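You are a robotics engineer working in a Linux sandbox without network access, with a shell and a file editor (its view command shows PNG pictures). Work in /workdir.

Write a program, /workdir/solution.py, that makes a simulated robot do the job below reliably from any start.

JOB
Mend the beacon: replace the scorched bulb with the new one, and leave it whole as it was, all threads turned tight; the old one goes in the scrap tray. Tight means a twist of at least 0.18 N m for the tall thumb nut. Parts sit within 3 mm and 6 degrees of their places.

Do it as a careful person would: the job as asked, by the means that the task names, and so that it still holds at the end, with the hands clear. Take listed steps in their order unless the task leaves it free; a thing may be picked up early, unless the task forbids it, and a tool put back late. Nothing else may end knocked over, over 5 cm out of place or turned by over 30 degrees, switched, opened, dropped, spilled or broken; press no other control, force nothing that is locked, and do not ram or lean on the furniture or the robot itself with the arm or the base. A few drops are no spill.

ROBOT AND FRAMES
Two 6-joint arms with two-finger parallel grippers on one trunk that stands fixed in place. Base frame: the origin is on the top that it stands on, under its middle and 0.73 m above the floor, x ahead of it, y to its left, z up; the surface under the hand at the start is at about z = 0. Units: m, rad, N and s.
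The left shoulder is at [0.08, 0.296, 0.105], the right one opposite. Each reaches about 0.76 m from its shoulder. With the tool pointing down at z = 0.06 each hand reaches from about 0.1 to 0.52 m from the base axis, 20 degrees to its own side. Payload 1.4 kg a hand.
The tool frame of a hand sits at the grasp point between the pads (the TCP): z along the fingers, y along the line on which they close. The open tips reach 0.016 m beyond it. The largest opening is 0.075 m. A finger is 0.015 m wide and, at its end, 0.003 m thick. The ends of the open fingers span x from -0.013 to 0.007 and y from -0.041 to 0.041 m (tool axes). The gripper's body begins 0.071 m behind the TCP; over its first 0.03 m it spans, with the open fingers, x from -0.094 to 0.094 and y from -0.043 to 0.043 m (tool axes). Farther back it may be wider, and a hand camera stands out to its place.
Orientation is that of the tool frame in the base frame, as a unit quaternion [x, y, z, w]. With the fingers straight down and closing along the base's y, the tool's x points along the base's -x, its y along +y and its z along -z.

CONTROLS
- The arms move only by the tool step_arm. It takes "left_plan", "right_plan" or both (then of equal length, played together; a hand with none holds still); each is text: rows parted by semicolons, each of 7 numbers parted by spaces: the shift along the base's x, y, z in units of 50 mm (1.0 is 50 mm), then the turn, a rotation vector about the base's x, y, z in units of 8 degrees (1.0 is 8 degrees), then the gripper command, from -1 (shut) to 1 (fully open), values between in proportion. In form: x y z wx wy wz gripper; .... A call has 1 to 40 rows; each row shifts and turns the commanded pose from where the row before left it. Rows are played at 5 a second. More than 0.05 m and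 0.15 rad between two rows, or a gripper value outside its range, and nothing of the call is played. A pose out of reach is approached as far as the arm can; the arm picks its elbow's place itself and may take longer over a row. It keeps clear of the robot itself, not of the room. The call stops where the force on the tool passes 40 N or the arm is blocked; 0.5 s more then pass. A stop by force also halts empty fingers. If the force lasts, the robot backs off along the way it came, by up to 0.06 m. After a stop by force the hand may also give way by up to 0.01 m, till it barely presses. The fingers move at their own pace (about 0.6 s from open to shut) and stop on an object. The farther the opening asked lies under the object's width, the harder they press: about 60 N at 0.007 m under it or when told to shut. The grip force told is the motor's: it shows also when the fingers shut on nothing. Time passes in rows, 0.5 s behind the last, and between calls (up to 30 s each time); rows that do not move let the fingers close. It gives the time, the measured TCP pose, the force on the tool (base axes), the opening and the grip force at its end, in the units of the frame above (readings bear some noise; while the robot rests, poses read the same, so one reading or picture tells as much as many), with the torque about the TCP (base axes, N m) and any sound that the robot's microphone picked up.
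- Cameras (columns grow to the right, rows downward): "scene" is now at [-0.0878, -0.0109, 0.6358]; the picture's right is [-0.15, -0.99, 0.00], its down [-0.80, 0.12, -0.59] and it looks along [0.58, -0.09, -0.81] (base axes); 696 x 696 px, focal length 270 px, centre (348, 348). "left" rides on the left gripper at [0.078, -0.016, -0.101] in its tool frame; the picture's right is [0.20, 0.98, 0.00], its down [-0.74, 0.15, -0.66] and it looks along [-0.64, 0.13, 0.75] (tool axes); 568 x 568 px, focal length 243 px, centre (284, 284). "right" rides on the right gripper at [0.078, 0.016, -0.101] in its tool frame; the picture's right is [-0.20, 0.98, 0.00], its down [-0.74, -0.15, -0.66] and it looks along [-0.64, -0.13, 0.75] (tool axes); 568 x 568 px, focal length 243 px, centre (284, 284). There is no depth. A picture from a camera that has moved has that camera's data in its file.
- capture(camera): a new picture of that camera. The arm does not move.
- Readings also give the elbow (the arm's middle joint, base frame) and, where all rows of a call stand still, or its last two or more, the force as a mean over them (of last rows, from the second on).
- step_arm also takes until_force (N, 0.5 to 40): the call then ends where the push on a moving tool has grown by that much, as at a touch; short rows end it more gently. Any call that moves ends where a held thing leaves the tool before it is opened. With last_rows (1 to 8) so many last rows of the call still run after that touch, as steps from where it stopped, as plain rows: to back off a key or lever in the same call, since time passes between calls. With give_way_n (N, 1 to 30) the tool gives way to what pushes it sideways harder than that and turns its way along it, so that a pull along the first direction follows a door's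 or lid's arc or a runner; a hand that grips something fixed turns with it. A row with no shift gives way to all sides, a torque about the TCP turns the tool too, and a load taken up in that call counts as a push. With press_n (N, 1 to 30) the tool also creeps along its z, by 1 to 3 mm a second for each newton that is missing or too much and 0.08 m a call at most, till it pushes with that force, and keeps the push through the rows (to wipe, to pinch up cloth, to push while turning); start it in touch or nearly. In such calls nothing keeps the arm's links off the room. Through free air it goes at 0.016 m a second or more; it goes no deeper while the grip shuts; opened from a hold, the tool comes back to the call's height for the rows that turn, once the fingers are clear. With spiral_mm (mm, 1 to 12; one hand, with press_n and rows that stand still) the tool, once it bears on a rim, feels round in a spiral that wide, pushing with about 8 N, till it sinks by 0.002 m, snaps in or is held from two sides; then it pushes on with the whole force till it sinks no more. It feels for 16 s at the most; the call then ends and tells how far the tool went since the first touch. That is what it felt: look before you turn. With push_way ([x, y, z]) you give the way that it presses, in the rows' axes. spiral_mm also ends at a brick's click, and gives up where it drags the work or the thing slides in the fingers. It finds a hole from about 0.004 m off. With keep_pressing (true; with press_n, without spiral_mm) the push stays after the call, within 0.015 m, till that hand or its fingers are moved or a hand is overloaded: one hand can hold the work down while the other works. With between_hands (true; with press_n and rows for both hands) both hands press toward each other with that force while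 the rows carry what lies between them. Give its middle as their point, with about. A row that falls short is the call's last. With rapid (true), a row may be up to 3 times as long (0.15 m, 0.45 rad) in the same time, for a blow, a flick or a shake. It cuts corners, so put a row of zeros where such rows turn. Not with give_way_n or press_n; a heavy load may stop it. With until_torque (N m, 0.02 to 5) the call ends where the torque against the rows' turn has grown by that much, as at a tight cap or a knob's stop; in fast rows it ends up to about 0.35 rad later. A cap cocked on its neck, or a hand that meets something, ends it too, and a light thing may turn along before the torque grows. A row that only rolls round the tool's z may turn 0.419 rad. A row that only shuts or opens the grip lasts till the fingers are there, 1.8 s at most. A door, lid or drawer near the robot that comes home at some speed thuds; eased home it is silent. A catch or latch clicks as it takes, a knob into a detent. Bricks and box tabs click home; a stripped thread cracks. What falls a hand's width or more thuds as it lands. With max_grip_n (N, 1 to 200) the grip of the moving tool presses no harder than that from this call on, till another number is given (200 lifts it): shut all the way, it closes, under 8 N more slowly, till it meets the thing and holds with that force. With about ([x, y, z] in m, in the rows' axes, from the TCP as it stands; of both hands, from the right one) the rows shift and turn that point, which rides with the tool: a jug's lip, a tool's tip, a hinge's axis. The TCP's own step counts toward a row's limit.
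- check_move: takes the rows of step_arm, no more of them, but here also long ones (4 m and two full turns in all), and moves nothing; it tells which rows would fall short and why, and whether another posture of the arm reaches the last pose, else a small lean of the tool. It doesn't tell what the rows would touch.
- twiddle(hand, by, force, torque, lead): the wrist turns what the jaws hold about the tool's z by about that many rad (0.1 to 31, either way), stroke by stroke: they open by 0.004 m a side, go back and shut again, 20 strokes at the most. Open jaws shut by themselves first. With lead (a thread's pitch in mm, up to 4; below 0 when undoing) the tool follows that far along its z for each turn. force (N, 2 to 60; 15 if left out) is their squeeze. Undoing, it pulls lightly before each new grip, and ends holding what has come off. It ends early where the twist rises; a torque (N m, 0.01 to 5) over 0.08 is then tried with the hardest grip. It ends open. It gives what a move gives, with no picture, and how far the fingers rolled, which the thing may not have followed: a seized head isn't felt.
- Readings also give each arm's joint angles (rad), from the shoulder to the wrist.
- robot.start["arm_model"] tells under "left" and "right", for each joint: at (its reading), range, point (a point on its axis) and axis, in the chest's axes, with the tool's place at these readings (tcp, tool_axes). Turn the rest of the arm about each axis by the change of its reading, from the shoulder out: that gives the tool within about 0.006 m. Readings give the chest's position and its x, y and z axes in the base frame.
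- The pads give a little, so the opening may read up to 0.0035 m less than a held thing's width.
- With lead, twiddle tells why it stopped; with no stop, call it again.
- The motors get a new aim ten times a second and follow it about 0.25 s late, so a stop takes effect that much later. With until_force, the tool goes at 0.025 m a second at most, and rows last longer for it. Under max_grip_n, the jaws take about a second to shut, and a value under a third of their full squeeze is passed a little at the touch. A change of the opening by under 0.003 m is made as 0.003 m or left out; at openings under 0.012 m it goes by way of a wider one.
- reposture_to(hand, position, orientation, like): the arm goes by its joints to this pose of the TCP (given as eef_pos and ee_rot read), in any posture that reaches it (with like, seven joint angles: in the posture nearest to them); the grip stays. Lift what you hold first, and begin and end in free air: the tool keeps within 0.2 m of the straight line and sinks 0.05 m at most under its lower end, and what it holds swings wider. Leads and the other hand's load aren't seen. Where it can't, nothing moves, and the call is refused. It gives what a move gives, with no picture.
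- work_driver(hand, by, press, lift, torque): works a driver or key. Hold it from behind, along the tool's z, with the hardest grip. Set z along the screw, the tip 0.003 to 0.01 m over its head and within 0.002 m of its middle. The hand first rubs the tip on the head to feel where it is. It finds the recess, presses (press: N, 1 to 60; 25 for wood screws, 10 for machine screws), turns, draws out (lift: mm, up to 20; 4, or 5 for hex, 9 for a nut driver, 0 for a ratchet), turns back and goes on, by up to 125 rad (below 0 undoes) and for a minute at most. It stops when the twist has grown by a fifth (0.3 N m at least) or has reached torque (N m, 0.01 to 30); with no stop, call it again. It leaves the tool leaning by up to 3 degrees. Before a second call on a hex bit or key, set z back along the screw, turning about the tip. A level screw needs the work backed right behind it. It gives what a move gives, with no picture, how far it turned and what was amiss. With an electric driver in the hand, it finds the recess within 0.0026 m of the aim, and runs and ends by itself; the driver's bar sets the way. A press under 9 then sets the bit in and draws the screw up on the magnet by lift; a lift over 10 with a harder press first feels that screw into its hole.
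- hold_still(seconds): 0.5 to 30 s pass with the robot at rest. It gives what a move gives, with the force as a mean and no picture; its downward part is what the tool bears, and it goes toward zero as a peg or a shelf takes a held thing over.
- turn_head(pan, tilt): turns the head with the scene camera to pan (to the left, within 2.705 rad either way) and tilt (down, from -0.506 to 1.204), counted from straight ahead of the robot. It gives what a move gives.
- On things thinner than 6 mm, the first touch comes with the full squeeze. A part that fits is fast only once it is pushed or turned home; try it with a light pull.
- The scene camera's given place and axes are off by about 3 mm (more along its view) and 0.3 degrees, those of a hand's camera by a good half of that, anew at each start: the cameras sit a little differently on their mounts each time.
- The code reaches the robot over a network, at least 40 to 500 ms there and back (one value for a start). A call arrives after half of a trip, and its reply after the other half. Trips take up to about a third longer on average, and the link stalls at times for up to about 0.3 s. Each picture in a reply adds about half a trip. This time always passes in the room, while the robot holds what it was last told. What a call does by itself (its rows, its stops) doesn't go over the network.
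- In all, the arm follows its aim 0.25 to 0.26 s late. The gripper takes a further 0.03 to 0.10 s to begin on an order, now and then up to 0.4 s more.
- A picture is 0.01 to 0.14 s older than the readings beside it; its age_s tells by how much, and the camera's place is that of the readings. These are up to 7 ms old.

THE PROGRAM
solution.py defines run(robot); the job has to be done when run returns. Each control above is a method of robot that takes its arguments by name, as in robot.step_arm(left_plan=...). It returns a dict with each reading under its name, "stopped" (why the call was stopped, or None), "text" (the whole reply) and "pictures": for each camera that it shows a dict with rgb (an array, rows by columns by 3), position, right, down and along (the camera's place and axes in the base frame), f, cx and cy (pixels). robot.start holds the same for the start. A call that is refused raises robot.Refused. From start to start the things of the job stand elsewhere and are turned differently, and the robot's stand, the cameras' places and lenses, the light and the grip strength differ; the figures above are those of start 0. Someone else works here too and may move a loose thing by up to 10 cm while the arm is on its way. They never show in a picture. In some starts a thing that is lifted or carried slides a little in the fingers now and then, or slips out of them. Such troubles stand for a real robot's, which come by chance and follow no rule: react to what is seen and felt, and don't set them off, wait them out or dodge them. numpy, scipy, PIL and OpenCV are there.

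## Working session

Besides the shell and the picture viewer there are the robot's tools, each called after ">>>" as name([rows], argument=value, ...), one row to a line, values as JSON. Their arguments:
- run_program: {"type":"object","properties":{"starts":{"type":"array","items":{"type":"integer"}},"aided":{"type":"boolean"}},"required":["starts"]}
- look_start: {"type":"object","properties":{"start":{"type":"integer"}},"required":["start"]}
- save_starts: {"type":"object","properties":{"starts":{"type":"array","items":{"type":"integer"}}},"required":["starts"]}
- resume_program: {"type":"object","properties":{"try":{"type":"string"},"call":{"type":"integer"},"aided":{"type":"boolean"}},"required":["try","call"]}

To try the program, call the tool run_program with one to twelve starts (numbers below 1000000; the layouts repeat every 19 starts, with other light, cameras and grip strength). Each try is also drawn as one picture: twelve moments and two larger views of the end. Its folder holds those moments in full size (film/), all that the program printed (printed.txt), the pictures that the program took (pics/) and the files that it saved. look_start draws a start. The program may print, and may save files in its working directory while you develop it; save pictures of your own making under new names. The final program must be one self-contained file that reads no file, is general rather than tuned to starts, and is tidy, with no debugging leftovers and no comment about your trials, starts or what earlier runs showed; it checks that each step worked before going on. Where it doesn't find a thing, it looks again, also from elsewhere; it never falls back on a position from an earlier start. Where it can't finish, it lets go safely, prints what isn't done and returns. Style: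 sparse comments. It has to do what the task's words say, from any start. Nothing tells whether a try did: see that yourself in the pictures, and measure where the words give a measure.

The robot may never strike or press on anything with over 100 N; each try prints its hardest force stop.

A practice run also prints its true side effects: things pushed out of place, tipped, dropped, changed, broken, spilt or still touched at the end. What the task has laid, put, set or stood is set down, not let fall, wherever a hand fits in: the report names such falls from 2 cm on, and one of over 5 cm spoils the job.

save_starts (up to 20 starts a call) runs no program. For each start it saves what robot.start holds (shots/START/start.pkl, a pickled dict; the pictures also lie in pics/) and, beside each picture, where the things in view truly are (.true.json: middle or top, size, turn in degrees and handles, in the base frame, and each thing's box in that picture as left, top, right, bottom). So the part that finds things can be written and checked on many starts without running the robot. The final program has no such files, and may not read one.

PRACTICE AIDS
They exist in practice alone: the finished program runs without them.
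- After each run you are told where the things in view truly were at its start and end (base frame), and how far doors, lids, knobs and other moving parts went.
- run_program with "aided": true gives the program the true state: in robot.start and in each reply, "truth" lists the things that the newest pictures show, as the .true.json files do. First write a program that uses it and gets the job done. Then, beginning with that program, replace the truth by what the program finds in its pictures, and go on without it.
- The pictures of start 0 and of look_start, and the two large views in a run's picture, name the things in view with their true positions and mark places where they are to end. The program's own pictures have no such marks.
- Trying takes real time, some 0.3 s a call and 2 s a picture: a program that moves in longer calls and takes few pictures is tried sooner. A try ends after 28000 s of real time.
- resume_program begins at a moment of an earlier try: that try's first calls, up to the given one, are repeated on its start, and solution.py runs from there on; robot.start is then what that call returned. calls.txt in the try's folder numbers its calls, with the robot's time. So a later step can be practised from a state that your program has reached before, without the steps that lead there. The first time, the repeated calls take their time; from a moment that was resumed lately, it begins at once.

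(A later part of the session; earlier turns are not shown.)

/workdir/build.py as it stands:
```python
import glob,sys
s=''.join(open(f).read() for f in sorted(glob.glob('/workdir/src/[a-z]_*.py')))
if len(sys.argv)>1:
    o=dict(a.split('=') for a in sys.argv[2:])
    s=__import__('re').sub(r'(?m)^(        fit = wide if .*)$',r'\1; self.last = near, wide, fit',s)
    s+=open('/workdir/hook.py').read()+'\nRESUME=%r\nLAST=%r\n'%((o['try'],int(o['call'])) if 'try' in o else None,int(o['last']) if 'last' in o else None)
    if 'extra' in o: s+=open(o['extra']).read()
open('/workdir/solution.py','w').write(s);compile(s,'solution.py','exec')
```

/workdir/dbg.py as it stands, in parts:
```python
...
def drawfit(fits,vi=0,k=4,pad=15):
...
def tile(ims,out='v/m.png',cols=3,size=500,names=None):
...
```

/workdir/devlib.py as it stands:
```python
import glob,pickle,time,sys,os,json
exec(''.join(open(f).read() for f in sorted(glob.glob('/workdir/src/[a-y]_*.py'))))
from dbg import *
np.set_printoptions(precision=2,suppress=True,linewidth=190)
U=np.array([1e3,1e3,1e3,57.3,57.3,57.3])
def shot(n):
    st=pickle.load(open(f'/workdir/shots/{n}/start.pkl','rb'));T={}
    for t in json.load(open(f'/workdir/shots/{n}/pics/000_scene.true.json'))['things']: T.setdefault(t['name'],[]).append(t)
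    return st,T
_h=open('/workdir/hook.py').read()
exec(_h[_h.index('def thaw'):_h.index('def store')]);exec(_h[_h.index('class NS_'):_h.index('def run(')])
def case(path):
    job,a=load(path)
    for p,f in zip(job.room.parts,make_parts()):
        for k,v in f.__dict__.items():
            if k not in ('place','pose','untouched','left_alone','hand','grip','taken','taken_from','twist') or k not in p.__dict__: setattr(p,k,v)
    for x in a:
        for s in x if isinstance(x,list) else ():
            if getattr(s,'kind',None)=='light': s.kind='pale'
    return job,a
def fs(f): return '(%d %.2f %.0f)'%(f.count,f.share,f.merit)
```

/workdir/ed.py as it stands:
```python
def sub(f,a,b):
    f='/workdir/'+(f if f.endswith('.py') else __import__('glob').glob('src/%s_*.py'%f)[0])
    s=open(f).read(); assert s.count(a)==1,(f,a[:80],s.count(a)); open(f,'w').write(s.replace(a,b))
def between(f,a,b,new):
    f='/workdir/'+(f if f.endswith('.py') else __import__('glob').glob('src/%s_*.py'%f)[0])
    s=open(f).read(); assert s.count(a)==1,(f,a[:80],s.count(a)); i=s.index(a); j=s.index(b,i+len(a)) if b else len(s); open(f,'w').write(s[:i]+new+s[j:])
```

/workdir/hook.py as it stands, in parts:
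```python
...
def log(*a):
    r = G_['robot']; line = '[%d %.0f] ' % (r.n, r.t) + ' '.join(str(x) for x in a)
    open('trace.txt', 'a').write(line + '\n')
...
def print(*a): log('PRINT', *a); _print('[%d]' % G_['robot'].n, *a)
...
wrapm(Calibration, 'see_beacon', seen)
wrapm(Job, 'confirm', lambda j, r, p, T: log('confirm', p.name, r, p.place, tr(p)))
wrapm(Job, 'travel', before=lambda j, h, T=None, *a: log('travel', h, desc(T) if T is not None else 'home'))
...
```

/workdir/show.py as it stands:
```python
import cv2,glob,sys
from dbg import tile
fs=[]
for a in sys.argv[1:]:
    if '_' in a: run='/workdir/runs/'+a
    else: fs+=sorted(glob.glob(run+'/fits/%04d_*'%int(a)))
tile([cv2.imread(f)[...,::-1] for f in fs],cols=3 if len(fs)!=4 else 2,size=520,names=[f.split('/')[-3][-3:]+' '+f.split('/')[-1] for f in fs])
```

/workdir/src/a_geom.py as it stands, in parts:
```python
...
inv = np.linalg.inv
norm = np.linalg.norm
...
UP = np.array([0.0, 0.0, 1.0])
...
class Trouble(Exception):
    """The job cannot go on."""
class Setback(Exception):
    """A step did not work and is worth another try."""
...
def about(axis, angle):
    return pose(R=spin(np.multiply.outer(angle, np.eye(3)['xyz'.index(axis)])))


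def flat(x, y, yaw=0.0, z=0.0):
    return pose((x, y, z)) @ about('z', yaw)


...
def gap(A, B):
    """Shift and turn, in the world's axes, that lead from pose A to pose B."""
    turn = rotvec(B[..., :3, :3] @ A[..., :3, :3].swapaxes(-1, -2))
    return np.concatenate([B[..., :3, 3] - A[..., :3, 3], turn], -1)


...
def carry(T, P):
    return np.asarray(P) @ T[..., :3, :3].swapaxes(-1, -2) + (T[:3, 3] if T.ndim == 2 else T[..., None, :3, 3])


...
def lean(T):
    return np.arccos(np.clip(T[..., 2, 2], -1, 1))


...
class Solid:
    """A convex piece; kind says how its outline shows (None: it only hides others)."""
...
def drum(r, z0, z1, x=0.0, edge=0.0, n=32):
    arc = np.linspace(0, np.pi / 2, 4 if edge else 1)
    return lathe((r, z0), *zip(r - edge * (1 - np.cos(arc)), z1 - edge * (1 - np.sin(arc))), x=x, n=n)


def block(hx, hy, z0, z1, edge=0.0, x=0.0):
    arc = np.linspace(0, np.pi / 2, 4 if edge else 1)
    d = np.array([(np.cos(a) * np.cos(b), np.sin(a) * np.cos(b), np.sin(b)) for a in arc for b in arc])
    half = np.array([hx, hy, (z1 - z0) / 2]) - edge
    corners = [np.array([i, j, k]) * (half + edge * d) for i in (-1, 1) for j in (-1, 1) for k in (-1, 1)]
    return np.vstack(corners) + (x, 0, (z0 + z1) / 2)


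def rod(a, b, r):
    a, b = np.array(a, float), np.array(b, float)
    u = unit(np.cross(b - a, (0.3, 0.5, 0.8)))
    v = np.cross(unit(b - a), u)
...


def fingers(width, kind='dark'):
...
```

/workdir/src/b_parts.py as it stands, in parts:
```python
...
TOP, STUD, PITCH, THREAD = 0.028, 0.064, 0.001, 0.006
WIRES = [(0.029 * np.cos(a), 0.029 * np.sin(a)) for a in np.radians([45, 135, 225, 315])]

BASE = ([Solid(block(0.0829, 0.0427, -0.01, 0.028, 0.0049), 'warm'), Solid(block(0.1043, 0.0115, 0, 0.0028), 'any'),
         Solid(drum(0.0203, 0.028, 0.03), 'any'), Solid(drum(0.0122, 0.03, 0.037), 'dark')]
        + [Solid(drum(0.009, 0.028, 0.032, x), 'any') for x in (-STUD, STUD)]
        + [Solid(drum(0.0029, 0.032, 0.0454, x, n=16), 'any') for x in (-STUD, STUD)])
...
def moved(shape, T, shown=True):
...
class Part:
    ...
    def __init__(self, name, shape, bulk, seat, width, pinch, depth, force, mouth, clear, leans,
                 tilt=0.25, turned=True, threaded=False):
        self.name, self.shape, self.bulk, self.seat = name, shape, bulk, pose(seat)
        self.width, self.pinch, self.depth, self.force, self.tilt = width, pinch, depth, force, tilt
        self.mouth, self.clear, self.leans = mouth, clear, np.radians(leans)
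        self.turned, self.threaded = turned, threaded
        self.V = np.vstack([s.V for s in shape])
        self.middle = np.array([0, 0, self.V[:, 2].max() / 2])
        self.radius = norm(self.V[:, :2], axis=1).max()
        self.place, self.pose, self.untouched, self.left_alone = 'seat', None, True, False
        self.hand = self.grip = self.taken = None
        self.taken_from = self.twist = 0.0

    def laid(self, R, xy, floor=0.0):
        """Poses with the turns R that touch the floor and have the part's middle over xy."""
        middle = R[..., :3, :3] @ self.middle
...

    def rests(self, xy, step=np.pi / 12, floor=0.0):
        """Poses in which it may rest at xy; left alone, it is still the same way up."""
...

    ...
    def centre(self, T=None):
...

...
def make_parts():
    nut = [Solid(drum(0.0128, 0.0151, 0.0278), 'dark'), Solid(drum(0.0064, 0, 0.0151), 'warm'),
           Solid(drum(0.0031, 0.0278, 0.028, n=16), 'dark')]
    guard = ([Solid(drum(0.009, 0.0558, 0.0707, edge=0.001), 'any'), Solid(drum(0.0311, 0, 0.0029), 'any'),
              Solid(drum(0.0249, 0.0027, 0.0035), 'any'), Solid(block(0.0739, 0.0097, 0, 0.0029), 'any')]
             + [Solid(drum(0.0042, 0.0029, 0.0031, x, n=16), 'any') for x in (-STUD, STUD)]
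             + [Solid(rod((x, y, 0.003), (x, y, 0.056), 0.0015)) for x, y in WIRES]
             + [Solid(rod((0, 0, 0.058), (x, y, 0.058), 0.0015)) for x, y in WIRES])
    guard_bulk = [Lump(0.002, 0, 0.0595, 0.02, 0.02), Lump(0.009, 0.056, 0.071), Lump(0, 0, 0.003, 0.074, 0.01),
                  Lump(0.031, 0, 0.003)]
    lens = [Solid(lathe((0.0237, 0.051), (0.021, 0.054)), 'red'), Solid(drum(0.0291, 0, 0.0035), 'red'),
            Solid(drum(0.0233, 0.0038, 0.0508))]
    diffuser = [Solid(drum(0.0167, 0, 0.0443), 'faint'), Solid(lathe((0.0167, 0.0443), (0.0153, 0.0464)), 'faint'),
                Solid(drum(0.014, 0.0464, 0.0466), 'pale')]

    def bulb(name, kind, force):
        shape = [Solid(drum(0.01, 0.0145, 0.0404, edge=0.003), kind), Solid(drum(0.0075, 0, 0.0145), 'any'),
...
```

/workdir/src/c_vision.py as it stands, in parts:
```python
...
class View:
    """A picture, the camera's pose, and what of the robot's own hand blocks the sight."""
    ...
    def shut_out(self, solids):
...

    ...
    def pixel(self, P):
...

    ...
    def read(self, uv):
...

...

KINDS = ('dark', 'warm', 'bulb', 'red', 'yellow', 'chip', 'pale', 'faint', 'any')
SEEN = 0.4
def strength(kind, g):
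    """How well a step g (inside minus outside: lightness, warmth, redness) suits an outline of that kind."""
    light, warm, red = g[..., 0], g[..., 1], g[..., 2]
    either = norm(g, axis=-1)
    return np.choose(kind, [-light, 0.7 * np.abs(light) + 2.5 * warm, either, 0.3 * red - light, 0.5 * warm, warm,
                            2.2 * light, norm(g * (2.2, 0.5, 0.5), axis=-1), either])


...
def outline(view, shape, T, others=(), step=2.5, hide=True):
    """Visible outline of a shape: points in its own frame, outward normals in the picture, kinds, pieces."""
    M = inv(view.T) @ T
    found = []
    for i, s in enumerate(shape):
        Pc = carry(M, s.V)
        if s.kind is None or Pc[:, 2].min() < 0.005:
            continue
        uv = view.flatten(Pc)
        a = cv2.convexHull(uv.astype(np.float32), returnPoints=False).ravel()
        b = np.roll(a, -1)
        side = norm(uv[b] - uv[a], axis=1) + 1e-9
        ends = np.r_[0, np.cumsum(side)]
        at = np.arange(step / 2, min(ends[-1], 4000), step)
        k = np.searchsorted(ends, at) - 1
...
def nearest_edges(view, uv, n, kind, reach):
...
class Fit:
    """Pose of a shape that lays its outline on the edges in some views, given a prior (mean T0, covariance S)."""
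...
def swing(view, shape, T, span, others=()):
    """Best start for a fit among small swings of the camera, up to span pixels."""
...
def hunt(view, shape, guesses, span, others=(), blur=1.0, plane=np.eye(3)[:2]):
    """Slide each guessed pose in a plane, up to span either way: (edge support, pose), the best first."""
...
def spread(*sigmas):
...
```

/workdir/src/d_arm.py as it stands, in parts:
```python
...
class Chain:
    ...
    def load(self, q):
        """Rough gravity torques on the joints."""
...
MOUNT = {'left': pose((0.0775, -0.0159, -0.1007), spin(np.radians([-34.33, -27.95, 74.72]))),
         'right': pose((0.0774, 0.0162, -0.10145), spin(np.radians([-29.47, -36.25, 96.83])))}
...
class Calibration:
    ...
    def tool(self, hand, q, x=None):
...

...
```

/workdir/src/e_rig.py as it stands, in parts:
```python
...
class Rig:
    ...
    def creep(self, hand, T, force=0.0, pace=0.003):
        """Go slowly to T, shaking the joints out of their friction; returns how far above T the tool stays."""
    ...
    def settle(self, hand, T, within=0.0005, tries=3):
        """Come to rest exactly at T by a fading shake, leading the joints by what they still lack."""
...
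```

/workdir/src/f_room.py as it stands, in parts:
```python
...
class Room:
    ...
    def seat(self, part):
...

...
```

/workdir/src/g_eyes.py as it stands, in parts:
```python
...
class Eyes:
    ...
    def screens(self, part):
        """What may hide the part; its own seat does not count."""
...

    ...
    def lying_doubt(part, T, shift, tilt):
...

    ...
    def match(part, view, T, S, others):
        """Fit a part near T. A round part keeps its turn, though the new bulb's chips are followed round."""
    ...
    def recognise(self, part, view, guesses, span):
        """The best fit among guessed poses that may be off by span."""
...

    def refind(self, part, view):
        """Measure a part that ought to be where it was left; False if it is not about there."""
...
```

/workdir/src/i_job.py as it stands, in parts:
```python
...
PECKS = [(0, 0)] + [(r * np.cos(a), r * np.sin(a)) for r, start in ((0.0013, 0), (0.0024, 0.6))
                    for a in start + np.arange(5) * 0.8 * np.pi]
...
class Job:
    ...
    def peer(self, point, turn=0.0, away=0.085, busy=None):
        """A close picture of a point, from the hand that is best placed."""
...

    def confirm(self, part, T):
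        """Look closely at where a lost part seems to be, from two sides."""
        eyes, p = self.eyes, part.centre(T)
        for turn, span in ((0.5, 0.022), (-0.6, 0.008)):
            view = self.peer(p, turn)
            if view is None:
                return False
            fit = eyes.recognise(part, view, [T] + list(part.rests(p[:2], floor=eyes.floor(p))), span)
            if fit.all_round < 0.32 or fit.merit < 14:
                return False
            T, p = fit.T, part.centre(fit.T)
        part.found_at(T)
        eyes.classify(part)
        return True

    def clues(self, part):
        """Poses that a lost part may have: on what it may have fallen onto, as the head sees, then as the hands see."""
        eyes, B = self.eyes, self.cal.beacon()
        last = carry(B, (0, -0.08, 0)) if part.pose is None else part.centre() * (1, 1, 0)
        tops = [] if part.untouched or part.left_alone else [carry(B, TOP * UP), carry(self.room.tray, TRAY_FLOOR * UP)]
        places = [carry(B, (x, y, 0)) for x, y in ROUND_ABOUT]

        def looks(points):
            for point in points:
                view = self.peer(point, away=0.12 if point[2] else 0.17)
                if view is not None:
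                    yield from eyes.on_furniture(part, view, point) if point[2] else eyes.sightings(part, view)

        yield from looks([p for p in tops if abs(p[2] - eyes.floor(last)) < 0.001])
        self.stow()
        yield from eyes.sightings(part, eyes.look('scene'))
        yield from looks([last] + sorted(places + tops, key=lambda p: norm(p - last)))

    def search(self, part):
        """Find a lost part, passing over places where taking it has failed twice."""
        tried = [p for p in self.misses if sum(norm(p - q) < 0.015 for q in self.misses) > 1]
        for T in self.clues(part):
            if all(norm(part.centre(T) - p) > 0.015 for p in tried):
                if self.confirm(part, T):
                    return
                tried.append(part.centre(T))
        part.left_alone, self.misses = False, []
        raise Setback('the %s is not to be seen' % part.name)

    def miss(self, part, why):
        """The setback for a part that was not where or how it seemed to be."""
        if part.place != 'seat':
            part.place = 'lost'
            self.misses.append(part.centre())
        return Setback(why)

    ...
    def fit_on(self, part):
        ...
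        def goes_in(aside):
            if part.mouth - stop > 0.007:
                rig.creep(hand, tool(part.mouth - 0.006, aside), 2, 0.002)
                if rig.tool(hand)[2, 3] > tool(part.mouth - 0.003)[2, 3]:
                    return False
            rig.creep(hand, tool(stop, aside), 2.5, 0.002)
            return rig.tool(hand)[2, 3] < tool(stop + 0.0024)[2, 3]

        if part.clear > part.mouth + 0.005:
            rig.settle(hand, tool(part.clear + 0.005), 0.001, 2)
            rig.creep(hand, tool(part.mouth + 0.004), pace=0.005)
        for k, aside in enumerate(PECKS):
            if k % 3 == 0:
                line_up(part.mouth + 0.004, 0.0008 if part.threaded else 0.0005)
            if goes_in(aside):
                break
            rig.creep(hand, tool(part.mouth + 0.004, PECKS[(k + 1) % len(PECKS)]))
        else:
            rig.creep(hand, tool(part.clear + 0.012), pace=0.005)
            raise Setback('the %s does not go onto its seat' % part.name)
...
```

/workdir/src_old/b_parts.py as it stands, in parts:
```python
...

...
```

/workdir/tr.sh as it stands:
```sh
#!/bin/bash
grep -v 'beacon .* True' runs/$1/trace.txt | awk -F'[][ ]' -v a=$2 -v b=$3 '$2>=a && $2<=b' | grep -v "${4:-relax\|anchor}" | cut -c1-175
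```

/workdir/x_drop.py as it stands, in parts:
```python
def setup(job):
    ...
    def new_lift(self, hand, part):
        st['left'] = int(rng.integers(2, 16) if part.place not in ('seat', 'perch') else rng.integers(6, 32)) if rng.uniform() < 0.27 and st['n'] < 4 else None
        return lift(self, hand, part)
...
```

```bash
cd /workdir && cat > t_g1.py <<'E'
from devlib import *
def view(run,name,B,shape):
    d=json.load(open(f'runs/{run}/pics/{name}.json'));d['rgb']=cv2.imread(f'runs/{run}/pics/{name}.png')[...,::-1].copy()
    h=name.split('_')[1];v=View(d,h)
    if h!='scene': v.shut_out(moved(fingers(0.01),inv(MOUNT[h])))
    S=spread(.01,.01,.01,.07,.07,.07)
    f=max([Fit([v],shape,B,S,(),swing(v,shape,B,44),r) for r in ((6,5,4,3,2,2),(10,8,6,5,4,3,2,2))],key=lambda f:f.merit)
    v.T=B@inv(f.T)@v.T;v.bf=f
    return v
parts=make_parts();g=parts[2]
B=flat(.24,.01,-np.pi/2);shape=BASE+moved(parts[3].shape,parts[3].seat)
if __name__=='__main__':
    vs=[view('031_start1001',n,B,shape) for n in '343_left 347_left 349_left 351_left 354_left 356_left 358_left 345_scene'.split()]
    print([fs(v.bf) for v in vs]);pickle.dump(vs,open('g1001.pkl','wb'))
E
grep -n 'def fs' devlib.py || echo "def fs(f): return '(%d %.2f %.0f)' % (f.count, f.share, f.merit)" >> devlib.py; python t_g1.py
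```

```text
21:def fs(f): return '(%d %.2f %.0f)'%(f.count,f.share,f.merit)
['(266 0.79 179)', '(302 0.90 211)', '(459 0.81 298)', '(231 0.78 156)', '(268 0.79 180)', '(357 0.81 241)', '(196 0.79 124)', '(91 0.87 63)']
```

```bash
cd /workdir && cat > t_g2.py <<'E'
from t_g1 import *
vs=pickle.load(open('g1001.pkl','rb'))
sh=[copy.copy(s) for s in g.shape]
for s in sh: s.kind='any'
others=moved(shape,B)
gs=[g.laid(about('z',y)@about('y',np.radians(l))@about('z',np.pi/2+r),np.array([.334,.06])) for y in np.radians(np.arange(20,70,5)) for r in np.radians([-20,-10,0,10,20]) for l in (92,100)]
hs=hunt(vs[2],sh,gs,0.02,others)[:6]
fits=[Fit(vs[:7],sh,T,spread(.004,.004,.004,.1,.1,.1),others,reaches=(5,4,3,3,2,2)) for s,T in hs]
for f,h in zip(fits,hs):
    d=-f.T[2,:3];print('%.2f'%h[0],fs(f),g.centre(f.T)*1e3,'lean %.1f roll %.1f'%(np.degrees(lean(f.T)),np.degrees(np.arctan2(d[0],abs(d[1])))),'low %.1f'%(carry(f.T,g.V)[:,2].min()*1e3))
f=max(fits,key=lambda f:f.merit);pickle.dump(f.T,open('g1001T.pkl','wb'))
print([round(carry(f.T,s.V)[:,2].min()*1e3,1) for s in sh])
tile([drawfit(f,i,5) for i in (0,1,2,3,5,6)],cols=3,size=520)
E
python t_g2.py
```

```text
0.42 (842 0.37 214) [346.13  81.6   20.54] lean 100.4 roll 4.4 low -6.3
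0.42 (629 0.26 10) [348.65  73.78  32.35] lean 99.1 roll 20.4 low 1.6
0.42 (1196 0.49 507) [347.61  83.9   24.93] lean 99.3 roll 1.3 low -0.6
0.40 (747 0.30 111) [345.    81.13  25.53] lean 91.2 roll -2.0 low -4.8
0.40 (638 0.25 21) [351.71  74.42  32.52] lean 93.1 roll 10.8 low 3.2
0.40 (704 0.28 54) [340.38  78.38  25.06] lean 90.2 roll -2.4 low -5.9
[np.float64(10.5), np.float64(-0.5), np.float64(5.5), np.float64(18.9), np.float64(27.5), np.float64(24.5), np.float64(39.9), np.float64(40.8), np.float64(0.4), np.float64(-0.6), np.float64(20.2), np.float64(20.2), np.float64(0.4), np.float64(-0.5)]
```

View /workdir/v/m.png

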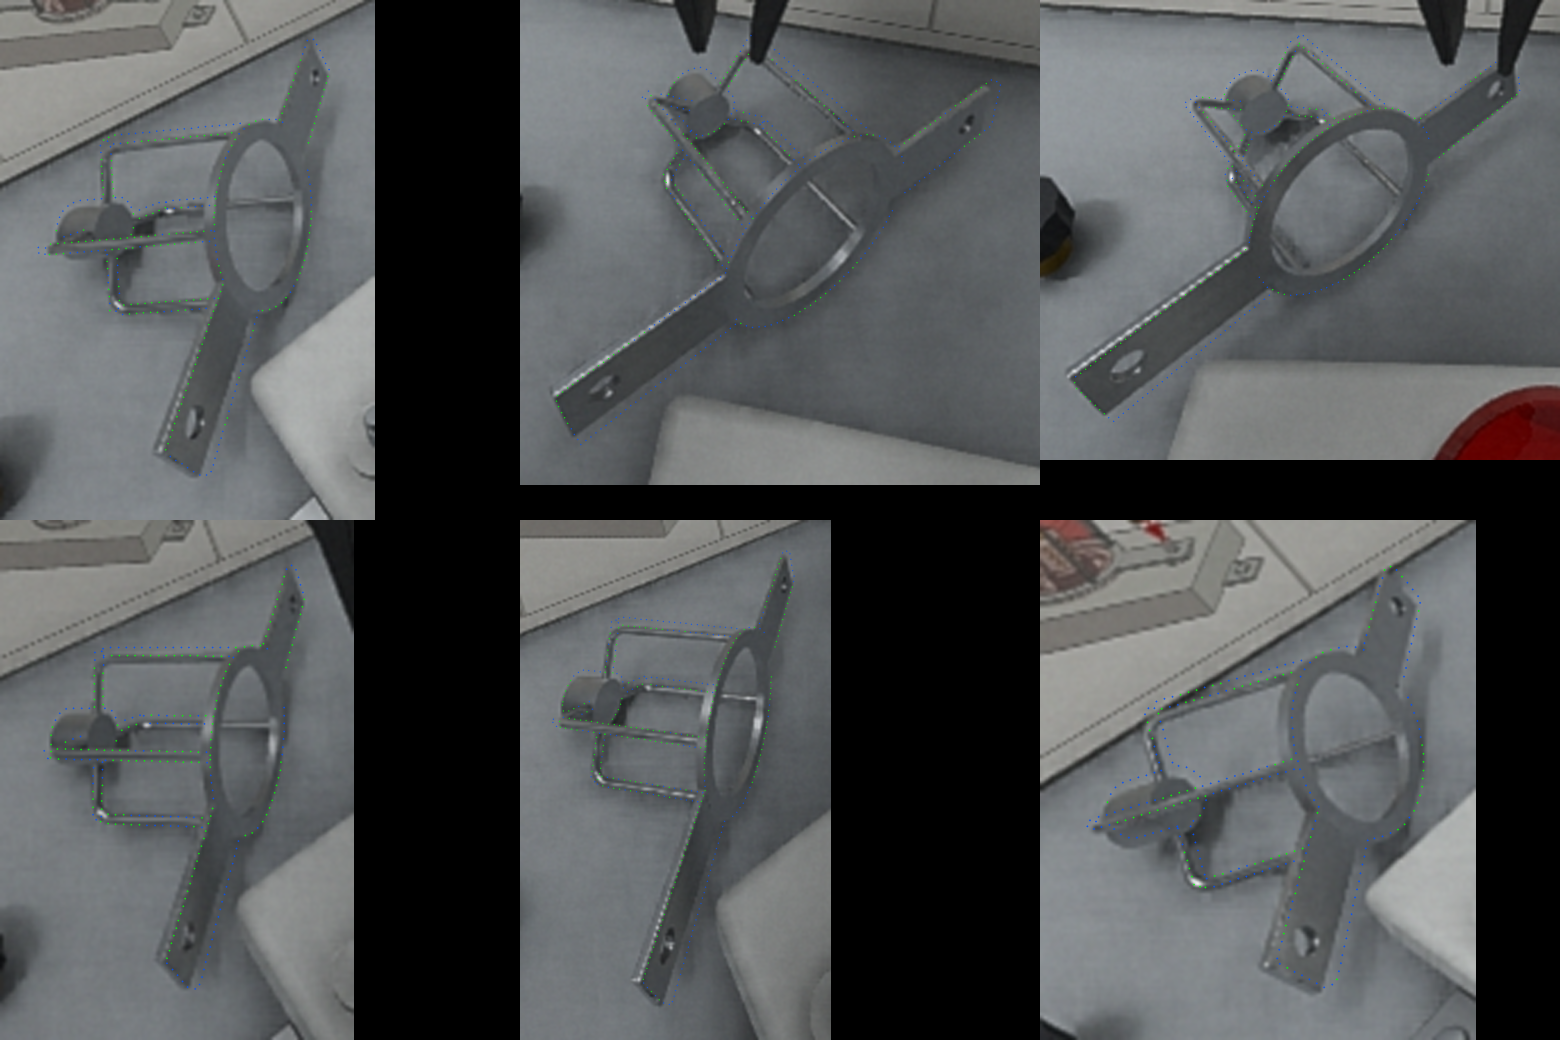

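```bash
cd /workdir && cat t_reg.py; cat > t_g3.py <<'E'
from devlib import *
acc={}
fs_=[f for f in sorted(glob.glob('runs/029_*/cases/*_refind.pkl'))+sorted(glob.glob('runs/029_*/cases/*_in_hand.pkl')) if glob.glob(f.replace('cases','fits')[:-4]+'_guard*')]
print(len(fs_));ims=[]
for f in fs_[::2]:
    job,(p,v)=case(f)[:1][0],case(f)[1][:2]
    job,a=case(f);p,v=a[:2]
    (job.eyes.refind if 'refind' in f else job.eyes.in_hand)(p,v)
    sh=[copy.copy(s) for s in p.shape]
    for s in sh: s.kind='any'
    P,n,kind,piece=outline(v,sh,p.pose,job.eyes.screens(p),step=1.5)
    uv=v.pixel(carry(p.pose,P));d,w=nearest_edges(v,uv,n,kind,2.5)
    M=inv(v.T)@p.pose;Pc=carry(M,P)
    N=np.c_[n,-(n*Pc[:,:2]).sum(1)/Pc[:,2]]@M[:3,:3];N/=norm(N,axis=1,keepdims=True)
    mm=d*Pc[:,2]/v.f*1e3
    for i in range(len(P)):
        if piece[i]>=6 and w[i]>.3:
            k=(piece[i]-6)%4;a_=np.radians(45+90*k);rad=np.array([np.cos(a_),np.sin(a_),0]);tan=np.cross(UP,rad)
            acc.setdefault('post' if piece[i]<10 else 'spoke',[]).append([1,N[i]@rad,N[i]@tan,N[i,2],N[i,2]*norm(P[i,:2])/.029,mm[i]])
for k,A in acc.items():
    A=np.array(A);c=[0,1,2] if k=='post' else [0,2,3,4];w=np.ones(len(A))
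    for _ in range(10):
        x=np.linalg.lstsq(A[:,c]*w[:,None],A[:,-1]*w,rcond=None)[0];r=A[:,-1]-A[:,c]@x;w=1/(1+(r/.4)**2)
    print(k,len(A),x,np.median(abs(r)))
E
OMP_NUM_THREADS=1 python t_g3.py
```

```text
import sys,os
src=open('/workdir/devlib.py').read().replace('/workdir/src/',os.environ.get('SRC','/workdir/src/')); exec(src)
import multiprocessing as mp
NAMES={'thumb nut':'tall thumb nut','guard':'wire guard','lens':'red lens','diffuser':'clear diffuser'}
def one(f):
    job,a=case(f);e=job.eyes;p=a[0]
    if p.name!=sys.argv[1]: return
    c=[t for t in job.rig.now.get('truth') or [] if t['name']==NAMES.get(p.name,p.name)]
    if not c: return
    t=min(c,key=lambda t:norm(t['centre']-p.centre()))
    if 'in_hand' in f: r=e.in_hand(*a)
    elif 'seated' in f:
        r=e.seated(*a); r=None if r is None else bool(lean(r)>0.05 or r[2,3]>0.003 or norm(r[:2,3])>0.003)
    else: r=e.refind(*a)
    n,w,fit=e.last
    return f,r,fit.share,n.merit,w.merit,np.degrees(lean(fit.T))-t['tilt'],(p.centre(fit.T)-t['centre'])*1e3,t['tilt']
if __name__=='__main__':
  for kind in sys.argv[2].split(','):
    fs=[]
    for d in sorted(glob.glob('runs/'+sys.argv[3])):
        for l in open(d+'/trace.txt'):
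            if ' %s %s '%(kind,sys.argv[1]) in l: fs.append('%s/cases/%04d_%s.pkl'%(d,int(l[1:].split()[0]),kind))
    with mp.Pool(2) as P: r=[x for x in P.map(one,sorted(set(fs)),4) if x]
    print(kind,len(r),'share',np.percentile([x[2] for x in r],[0,5,20,50]),'tilt err',np.percentile([abs(x[5]) for x in r],[50,80,95,100]))
    for x in r:
        if x[1]!=(kind=='refind') or abs(x[5])>3.5 or x[2]<0.4: print('  ',x[0][5:-4].replace('cases/',''),x[1],'%.2f %.0f %.0f dtilt %.0f'%x[2:6],x[6].round(1),x[7])
88
post 8764 [-0.37 -0.8   0.08] 0.5847098171348988
spoke 4793 [-0.17 -0.    0.9  -1.37] 0.4949299470581919
```

```bash
cd /workdir && export OMP_NUM_THREADS=1; python t_reg.py guard seated,in_hand,refind '029_*' > reg_g0.txt; cat reg_g0.txt; python - <<'E'
from ed import *
sub('b',"WIRES = [(0.029 * np.cos(a), 0.029 * np.sin(a)) for a in np.radians([45, 135, 225, 315])]","WIRES = [(x, y) for x in (0.0199, -0.0199) for y in (0.0199, -0.0199)]")
between('b',"    guard = ([Solid","    guard_bulk","""    holes = (0.0249, 0, 32), (0.0042, -STUD, 16), (0.0042, STUD, 16)
    guard = ([Solid(drum(0.009, 0.0558, 0.0707, edge=0.001), 'any'), Solid(drum(0.0311, 0, 0.0029), 'any'),
              Solid(block(0.0739, 0.0097, 0, 0.0029), 'any')]
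             + [Solid(drum(r, z - r / 60, z + r / 60, x, n=n), 'any') for r, x, n in holes for z in (-0.0001, 0.003)]
             + [Solid(rod((x, y, 0.003), (x, y, 0.0565), 0.0012), 'any') for x, y in WIRES]
             + [Solid(rod((0, 0, 0.0578), (x, y, 0.0578), 0.0012), 'any') for x, y in WIRES])
""")
sub('b',"self.V = np.vstack([s.V for s in shape])","self.V = np.vstack([s.V for s in shape]).clip((-1, -1, 0))")
s=open('t_g3.py').read().replace('piece[i]>=6','piece[i]>=9').replace('k=(piece[i]-6)%4;a_=np.radians(45+90*k)','k=(piece[i]-9)%4;a_=np.arctan2(WIRES[k][1],WIRES[k][0])').replace('piece[i]<10','piece[i]<13');open('t_g3.py','w').write(s)
E
python t_g3.py;  python t_reg.py guard seated,in_hand,refind '029_*'
```

```text
88
post 9636 [ 0.13 -0.36  0.01] 0.37773872940342856
spoke 4770 [-0.02 -0.02  0.32 -0.46] 0.5292577575303821multiprocessing.pool.RemoteTraceback: 
"""
Traceback (most recent call last):
  File "/workdir/t_reg.py", line 15, in one
    n,w,fit=e.last
    ^^^^^^^
TypeError: cannot unpack non-iterable NoneType object
"""

The above exception was the direct cause of the following exception:

Traceback (most recent call last):
  File "/workdir/t_reg.py", line 23, in <module>
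    with mp.Pool(2) as P: r=[x for x in P.map(one,sorted(set(fs)),4) if x]
                                        ~~~~~^^^^^^^^^^^^^^^^^^^^^^^
TypeError: cannot unpack non-iterable NoneType object
multiprocessing.pool.RemoteTraceback: 
"""
Traceback (most recent call last):
  File "/workdir/t_reg.py", line 15, in one
    n,w,fit=e.last
    ^^^^^^^
TypeError: cannot unpack non-iterable NoneType object
"""

The above exception was the direct cause of the following exception:

Traceback (most recent call last):
  File "/workdir/t_reg.py", line 23, in <module>
    with mp.Pool(2) as P: r=[x for x in P.map(one,sorted(set(fs)),4) if x]
                                        ~~~~~^^^^^^^^^^^^^^^^^^^^^^^
TypeError: cannot unpack non-iterable NoneType object
```

```bash
cd /workdir && export OMP_NUM_THREADS=1; python - <<'E'
from ed import *
sub('devlib.py',"exec(''.join(open(f).read() for f in sorted(glob.glob('/workdir/src/[a-y]_*.py'))))","exec(__import__('re').sub(r'(?m)^(        fit = wide if .*)$',r'\\1; self.last = near, wide, fit',''.join(open(f).read() for f in sorted(glob.glob('/workdir/src/[a-y]_*.py')))))")
sub('b',"(0.0199, -0.0199) for y in (0.0199, -0.0199)]","(0.0196, -0.0196) for y in (0.0196, -0.0196)]")
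sub('b',"(x, y, 0.0565), 0.0012)","(x, y, 0.0565), 0.0013)")
sub('b',"(x, y, 0.0578), 0.0012)","(x, y, 0.0578), 0.0013)")
sub('t_reg.py',"np.percentile([abs(x[5]) for x in r],[50,80,95,100]))","np.percentile([abs(x[5]) for x in r],[50,80,95,100]),'pos',np.percentile([norm(x[6][:2]) for x in r],[50,80,95,100]))")
E
python t_g3.py 2>&1 | tail -3; (time SRC=/workdir/src_029/ python t_reg.py guard seated,in_hand,refind '029_*') 2>&1 | tail -14;  (time python t_reg.py guard seated,in_hand,refind '029_*') 2>&1 | tail -14
```

```text
88
post 9719 [ 0.06 -0.08 -0.05] 0.3404548776438171
spoke 4802 [-0.04 -0.03  0.42 -0.61] 0.5328575109755689
   029_start88/0284_in_hand True 0.62 11 95 dtilt 0 [-0.4 -3.9 -1.1] 0
   029_start88/0293_in_hand False 0.20 -11 24 dtilt 3 [ 0.4 -9.4 -1.1] 2
   029_start88/0296_in_hand False 0.16 -13 22 dtilt 3 [ 0.4 -9.4 -2. ] 2
   029_start88/0299_in_hand True 0.68 36 99 dtilt -1 [-1.2 -2.8  0.1] 1
   029_start89/0130_in_hand True 0.76 81 123 dtilt 0 [ 2.9 -0.5  1.9] 2
   029_start90/0288_in_hand True 0.66 39 115 dtilt 0 [-0.2 -0.3 -0.3] 0
   029_start91/0299_in_hand True 0.67 48 110 dtilt -1 [-1.1  1.  -0.8] 1
   029_start94/0293_in_hand True 0.61 -5 87 dtilt 8 [ 4.3 -3.1 -1.3] 5
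   029_start94/0296_in_hand True 0.81 10 149 dtilt 0 [1.1 0.8 0.8] 1
refind 24 share [0.58 0.59 0.65 0.68] tilt err [0.49 0.74 0.9  1.14] pos [1.78 2.94 4.09 4.31]

real	3m25.886s
user	6m31.410s
sys	0m6.173s
Still running in the background as job /tmp/bash_jobs.1000/f122443130a5 (pid 9375).
```

```bash
cd /workdir && tail -16 /tmp/bash_jobs.1000/f122443130a5/stdout; ./tr.sh 029_start88 278 307 'relax\|anchor\|jaws\|creep'
```

```text
user	6m31.410s
sys	0m6.173s
   029_start88/0284_in_hand False 0.28 10 35 dtilt 1 [-0.7 -4.4 -1.5] 0
   029_start88/0293_in_hand False 0.26 10 26 dtilt 3 [ 0.3 -9.4 -1.1] 2
   029_start88/0296_in_hand False 0.23 0 23 dtilt 3 [ 0.4 -9.6 -2.2] 2
   029_start88/0299_in_hand True 0.51 49 107 dtilt -1 [-1.1 -3.7 -4.1] 1
   029_start90/0288_in_hand True 0.63 74 166 dtilt 0 [0.2 0.8 0.7] 0
   029_start91/0299_in_hand True 0.65 105 165 dtilt -1 [-1.   1.  -0.9] 1
   029_start93/0302_in_hand True 0.57 102 149 dtilt -0 [ 0.2 -1.1  0. ] 2
   029_start94/0293_in_hand True 0.52 40 115 dtilt 7 [ 4.4 -2.2 -5.4] 5
   029_start94/0296_in_hand True 0.73 41 223 dtilt 0 [1.1 0.7 0.8] 1
refind 24 share [0.57 0.59 0.63 0.68] tilt err [0.51 0.67 1.03 1.24] pos [1.95 3.16 4.09 4.66]

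real	4m37.155s
user	8m41.362s
sys	0m10.565s
[282 775] travel left (0.240,0.012,0.172 h-100 t14)
[284 779]    in_hand guard (85 0.29 11) (181 0.62 95) WIDE off [-0.5  0.2  1.2 -0.1  0.2  1.3] True err [-0.4 -3.9 -1.1] tilt 0/0
[284 779] travel left (0.239,0.011,0.171 h-92 t14)
[286 786]    in_hand guard (183 0.63 86) (184 0.64 87)  off [-0.1 -0.   0.1  0.   0.  -0. ] False err [-0.6 -3.9 -0.3] tilt 1/1
[289 799]    settle [ 0.8 -0.   0.4 -0.1 -0.1 -0. ]
[292 810]    settle [ 1.3 -4.6 25.8 -4.1 -2.2  0.5]
[293 810]    in_hand guard (46 0.20 -11) (81 0.36 24)  off [ 0.8 -0.4  0.1 -0.3 -0.1  0.6] False err [ 0.  -7.9 -2.4] tilt 5/2
[295 824]    settle [ 1.7 -6.  27.  -4.5 -2.7 -0. ]
[296 824]    in_hand guard (37 0.16 -13) (83 0.37 22)  off [ 0.6 -0.2  0.2 -0.1 -0.  -0. ] False err [ 0.7 -8.6 -2.2] tilt 5/2
[298 837]    settle [ 0.2 -0.7 -1.9  0.2 -0.1 -0.2]
[299 837]    in_hand guard (97 0.43 36) (164 0.68 99) WIDE off [ 0.2 -0.5  1.2 -0.  -0.9 -0.3] True err [-1.2 -2.8  0.1] tilt 0/1
[307 859]    seated guard (157 0.66 85) (156 0.66 85)  off [-0.8 -0.7 -0.3 -0.3 -0.5 -0.2] [-0.8 -0.7 -0.3 -0.3 -0.5 -0.2] err [ 0.1 -4.4  0.3] tilt 0/0
[307 859] == 12 fit and tighten a thumb nut
[307 859] travel right (0.120,0.058,0.077 h-178 t7)
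[307 859] travel left home
```

```bash
cd /workdir && ./tr.sh 029_start88 286 306 'relax\|anchor\|jaws\|in_hand'; grep -h 'settle' runs/029_*/trace.txt runs/026_*/trace.txt | awk -F'[][]' '{split($4,a," "); if (a[3]>4) print}' | wc -l; grep 'settle' runs/029_*/trace.txt runs/026_*/trace.txt runs/024_*/trace.txt| awk -F'[][]' '{split($4,a," "); if (a[3]>4) print}' | cut -c1-100; python show.py 029_start88 286 293 296 299
```

```text
[289 799]    settle [ 0.8 -0.   0.4 -0.1 -0.1 -0. ]
[290 803]    creep () [-0.1 -1.8 28.  -3.6 -1.8  0.2] [0.8, 0.9, 14.5]
[292 810]    settle [ 1.3 -4.6 25.8 -4.1 -2.2  0.5]
[295 824]    settle [ 1.7 -6.  27.  -4.5 -2.7 -0. ]
[298 837]    settle [ 0.2 -0.7 -1.9  0.2 -0.1 -0.2]
[300 846]    creep (2, 0.002) [-0.6  2.2  6.2 -0.2 -0.1  0.2] [0.1, -0.8, 5.0]
[301 849]    creep () [-0.5  1.6 -0.6  0.3  0.2 -0.1] [-1.9, 2.4, -2.5]
[302 852]    creep (2, 0.002) [-1.5  0.8 -5.8  0.6  0.7 -0. ] [1.6, -2.5, -0.3]
[303 854]    creep (2.5, 0.002) [-1.6  1.4  0.4  0.2  0.5 -0.2] [0.0, -0.7, 1.2]
4
runs/029_start87/trace.txt:[355 1021]    settle [-0.4 -0.4  5.1 -0.1 -0.1  0.2]
runs/029_start88/trace.txt:[292 810]    settle [ 1.3 -4.6 25.8 -4.1 -2.2  0.5]
runs/029_start88/trace.txt:[295 824]    settle [ 1.7 -6.  27.  -4.5 -2.7 -0. ]
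runs/026_start80/trace.txt:[289 942]    settle [ 1.   2.2  5.3  0.5 -0.2  0.1]
```

View /workdir/v/m.png

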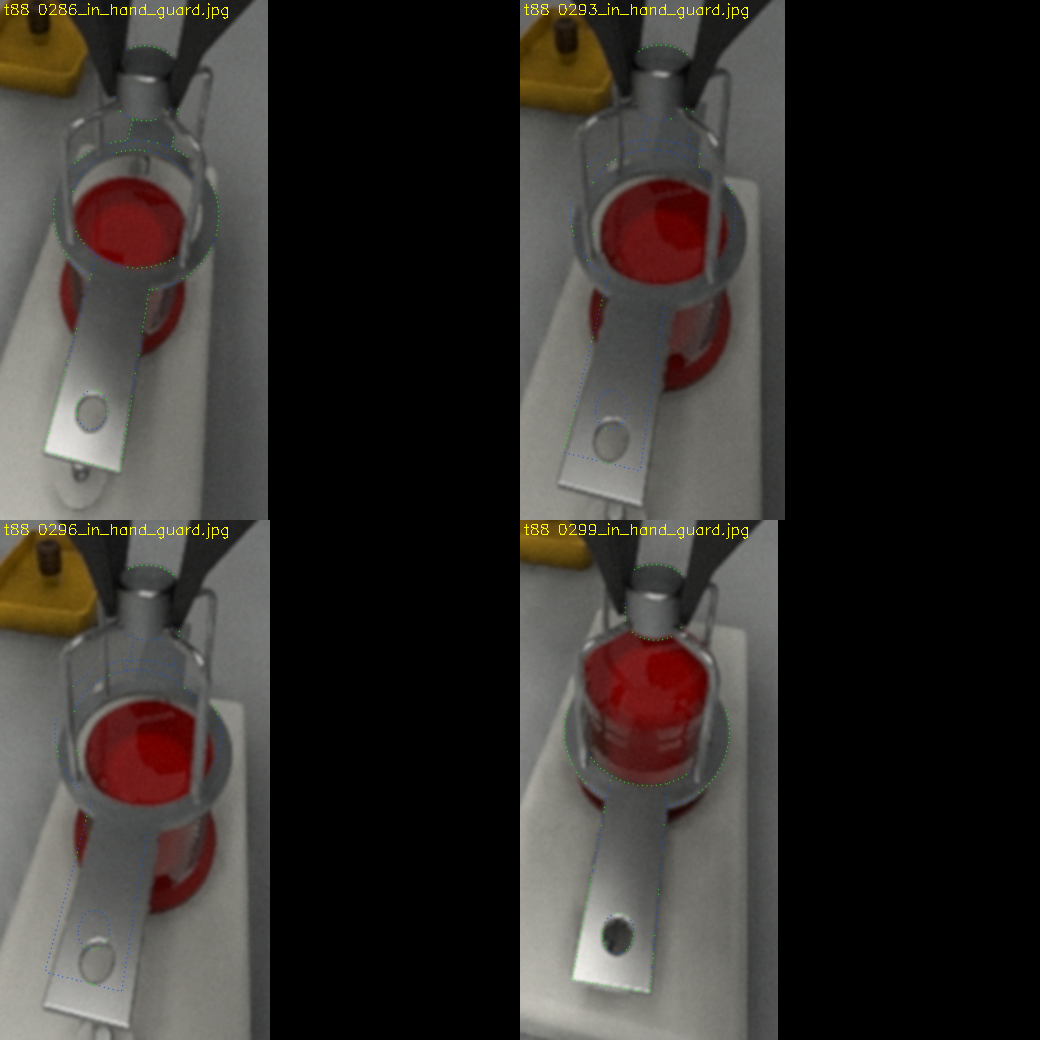

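```bash
cd /workdir && export OMP_NUM_THREADS=1; python - <<'E'
from ed import *
s=open('src/b_parts.py').read().replace("0.0013), 'any')","0.0013), 'wire')");open('src/b_parts.py','w').write(s)
sub('c',"'pale', 'faint', 'any')","'pale', 'faint', 'wire', 'any')")
sub('c',"axis=-1), either])","axis=-1), either, either])")
sub('c',"        if s.kind is None or Pc[:, 2].min() < 0.005:","        if s.kind is None or Pc[:, 2].min() < 0.005 or (s.kind == 'wire' and T[2, 2] > 0.7):")
between('i',"        if part.clear > part.mouth + 0.005:\n","        for k, aside in enumerate(PECKS)","""        def goes_over(aside):
            rig.settle(hand, tool(part.clear + 0.005, aside), 0.001, 2)
            return rig.creep(hand, tool(part.clear - 0.016, aside), pace=0.005) < 0.005

        if part.clear > part.mouth + 0.005:
            if not any(goes_over(aside) for aside in PECKS[:1] + PECKS[6:]):
                raise Setback('the %s does not go over what it covers' % part.name)
            rig.creep(hand, tool(part.mouth + 0.004), pace=0.005)
""")
E
cat > t_g4.py <<'E'
from t_g1 import *
vs=pickle.load(open('g1001.pkl','rb'));T0=pickle.load(open('g1001T.pkl','rb'))
job,_=case(sorted(glob.glob('runs/029_start89/cases/*refind.pkl'))[-3]);e=job.eyes
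job.cal.x[:3]=.24,.01,-np.pi/2
for p in job.room.parts[3:5]+job.room.parts[6:]: p.place='seat';p.pose=job.room.seat(p)
for p,xy in zip(job.nuts,((.119,.058),(.318,.161))): p.place='table';p.pose=flat(*xy)
g=job.guard;g.place='lost';g.left_alone=False;g.pose=flat(.26,.06,0,.09);out=[]
for v in vs:
    t=time.time();v._slopes={}
    c=g.centre(T0)[:2]+(.008,-.006)
    f=e.recognise(g,v,list(g.rests(c)),0.022);t1=time.time()-t
    m=e.match(g,v,T0,e.lying_doubt(g,T0,.002,.03),e.screens(g))
    print(v.name,fs(f),'%.2f'%f.all_round,(g.centre(f.T)-g.centre(T0))*1e3,'%.0f'%np.degrees(norm(gap(f.T,T0)[3:])),'| true',fs(m),'%.2f'%m.all_round,'%.0fs'%t1);out.append(drawfit(f,0,4))
tile(out[:6],cols=3,size=420)
E
python t_g4.py; sed -i "s#/workdir/src/#/workdir/src/#" devlib.py
```

```text
left (224 0.66 115) 0.61 [ 0.02  0.79 -1.7 ] 2 | true (223 0.66 112) 0.59 3s
left (262 0.57 106) 0.50 [ 0.33  1.83 -2.08] 2 | true (230 0.52 93) 0.40 4s
left (253 0.60 138) 0.47 [ 0.17  0.74 -2.07] 1 | true (253 0.60 139) 0.47 3s
left (173 0.63 95) 0.54 [-1.22  1.04 -0.6 ] 2 | true (186 0.67 98) 0.62 2s
left (251 0.73 154) 0.71 [ 1.06  1.13 -2.56] 3 | true (215 0.64 114) 0.57 3s
left (239 0.62 125) 0.49 [-0.39  1.03 -1.69] 2 | true (235 0.62 121) 0.48 2s
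left (211 0.71 120) 0.69 [-0.82  3.   -0.48] 3 | true (120 0.39 39) 0.30 2s
scene (33 0.56 13) 0.50 [-5.25 -8.89 10.42] 100 | true (58 0.64 28) 0.60 1s
```

View /workdir/v/m.png

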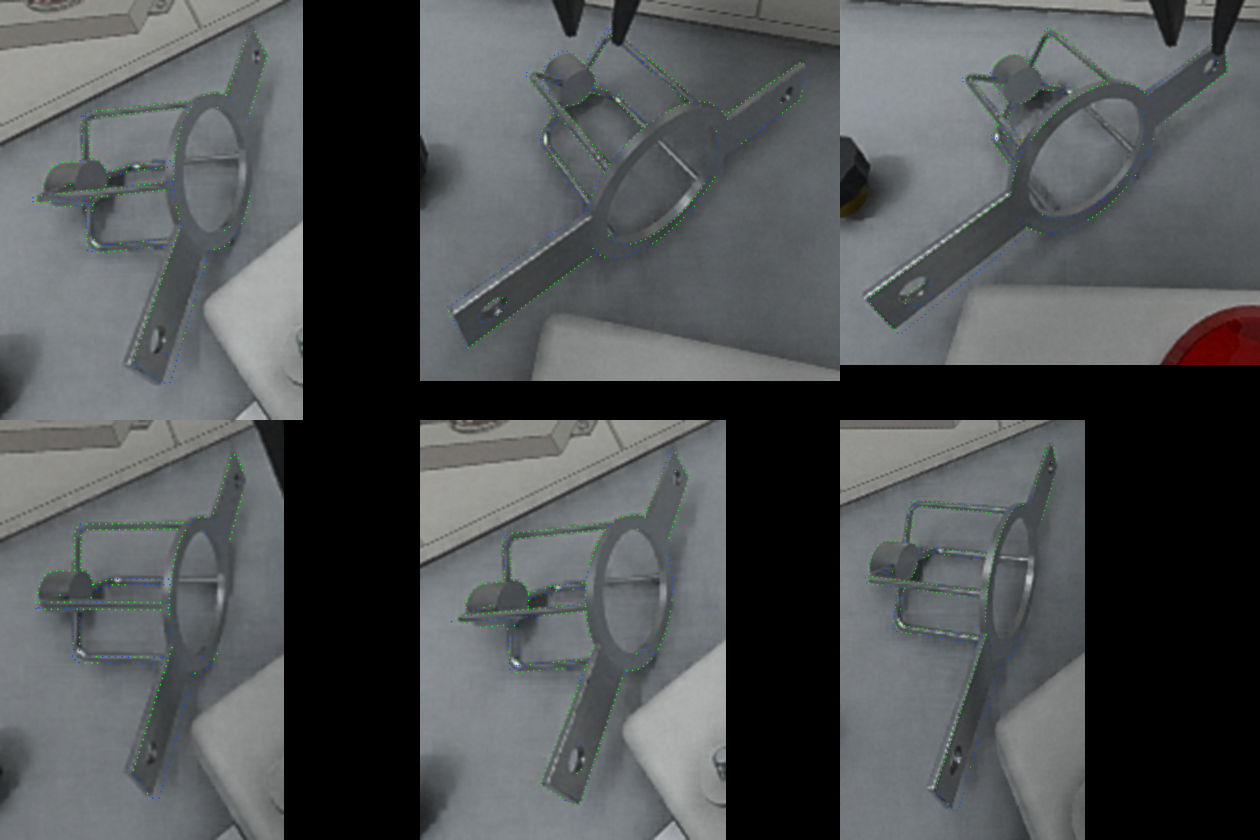

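```bash
cd /workdir && export OMP_NUM_THREADS=1; python - <<'E'
from ed import *
between('b',"    holes = (0.0249","             + [Solid(rod((x, y, 0.003)","""    guard = ([Solid(drum(0.009, 0.0558, 0.0707, edge=0.001), 'any'), Solid(drum(0.0311, 0, 0.0029), 'any'),
              Solid(block(0.0739, 0.0097, 0, 0.0029), 'any')]
             + [Solid(drum(0.0249, z, z + 0.0008), 'any') for z in (-0.0006, 0.0027)]
             + [Solid(drum(0.0042, z, z + 0.0002, x, n=16), 'any') for z in (-0.0002, 0.0029) for x in (-STUD, STUD)]
""")
sub('i',"    def confirm(self, part, T):","    def confirm(self, part, T, side):")
sub('i',"            view = self.peer(p, turn)\n","            view = self.peer(p, turn + side / 2)\n")
sub('i',"    def clues(self, part):","    def clues(self, part, side):")
sub('i',"view = self.peer(point, away=0.12 if point[2] else 0.17)","view = self.peer(point, side, 0.12 if point[2] else 0.17)")
between('i',"    def search(self, part):","    def miss(self",'''    def search(self, part):
        """Find a lost part, each round from another side; at first, places where taking it fails are passed over."""
        for side in 0.0, 0.9, -0.9, 0.4:
            tried = [p for p in self.misses if sum(norm(p - q) < 0.015 for q in self.misses) > 1]
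            for T in self.clues(part, side):
                if all(norm(part.centre(T) - p) > 0.015 for p in tried):
                    if self.confirm(part, T, side):
                        return
                    tried.append(part.centre(T))
            part.left_alone, self.misses = False, []
        raise Trouble('the %s is not to be seen' % part.name)

''')
sub('hook.py',"lambda j, r, p, T: log('confirm'","lambda j, r, p, T, s: log('confirm'")
sub('x_drop.py',"rng.uniform() < 0.27 and st['n'] < 4","rng.uniform() < 0.2 and st['n'] < 3")
sub('x_drop.py',"rng.integers(2, 16) if","rng.integers(2, 24) if")
E
python t_g4.py | cut -c1-70; python build.py dev extra=x_drop.py
```

```text
left (222 0.66 115) 0.62 [ 0.03  0.79 -1.71] 2 | true (221 0.66 112) 0
left (252 0.54 108) 0.37 [-2.42  0.42  0.9 ] 2 | true (215 0.48 91) 0.
left (250 0.59 136) 0.46 [ 0.16  0.73 -2.06] 1 | true (249 0.59 137) 0
left (171 0.62 97) 0.54 [-0.04  0.63 -1.62] 2 | true (184 0.66 98) 0.6
left (251 0.74 155) 0.72 [ 1.08  1.13 -2.58] 3 | true (213 0.64 112) 0
left (239 0.62 125) 0.49 [-0.39  1.03 -1.69] 2 | true (235 0.62 121) 0
left (215 0.72 122) 0.69 [-0.38  2.85 -0.86] 3 | true (120 0.39 38) 0.
scene (40 0.61 17) 0.54 [-5.31 -8.71 10.41] 100 | true (59 0.65 29) 0.
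```

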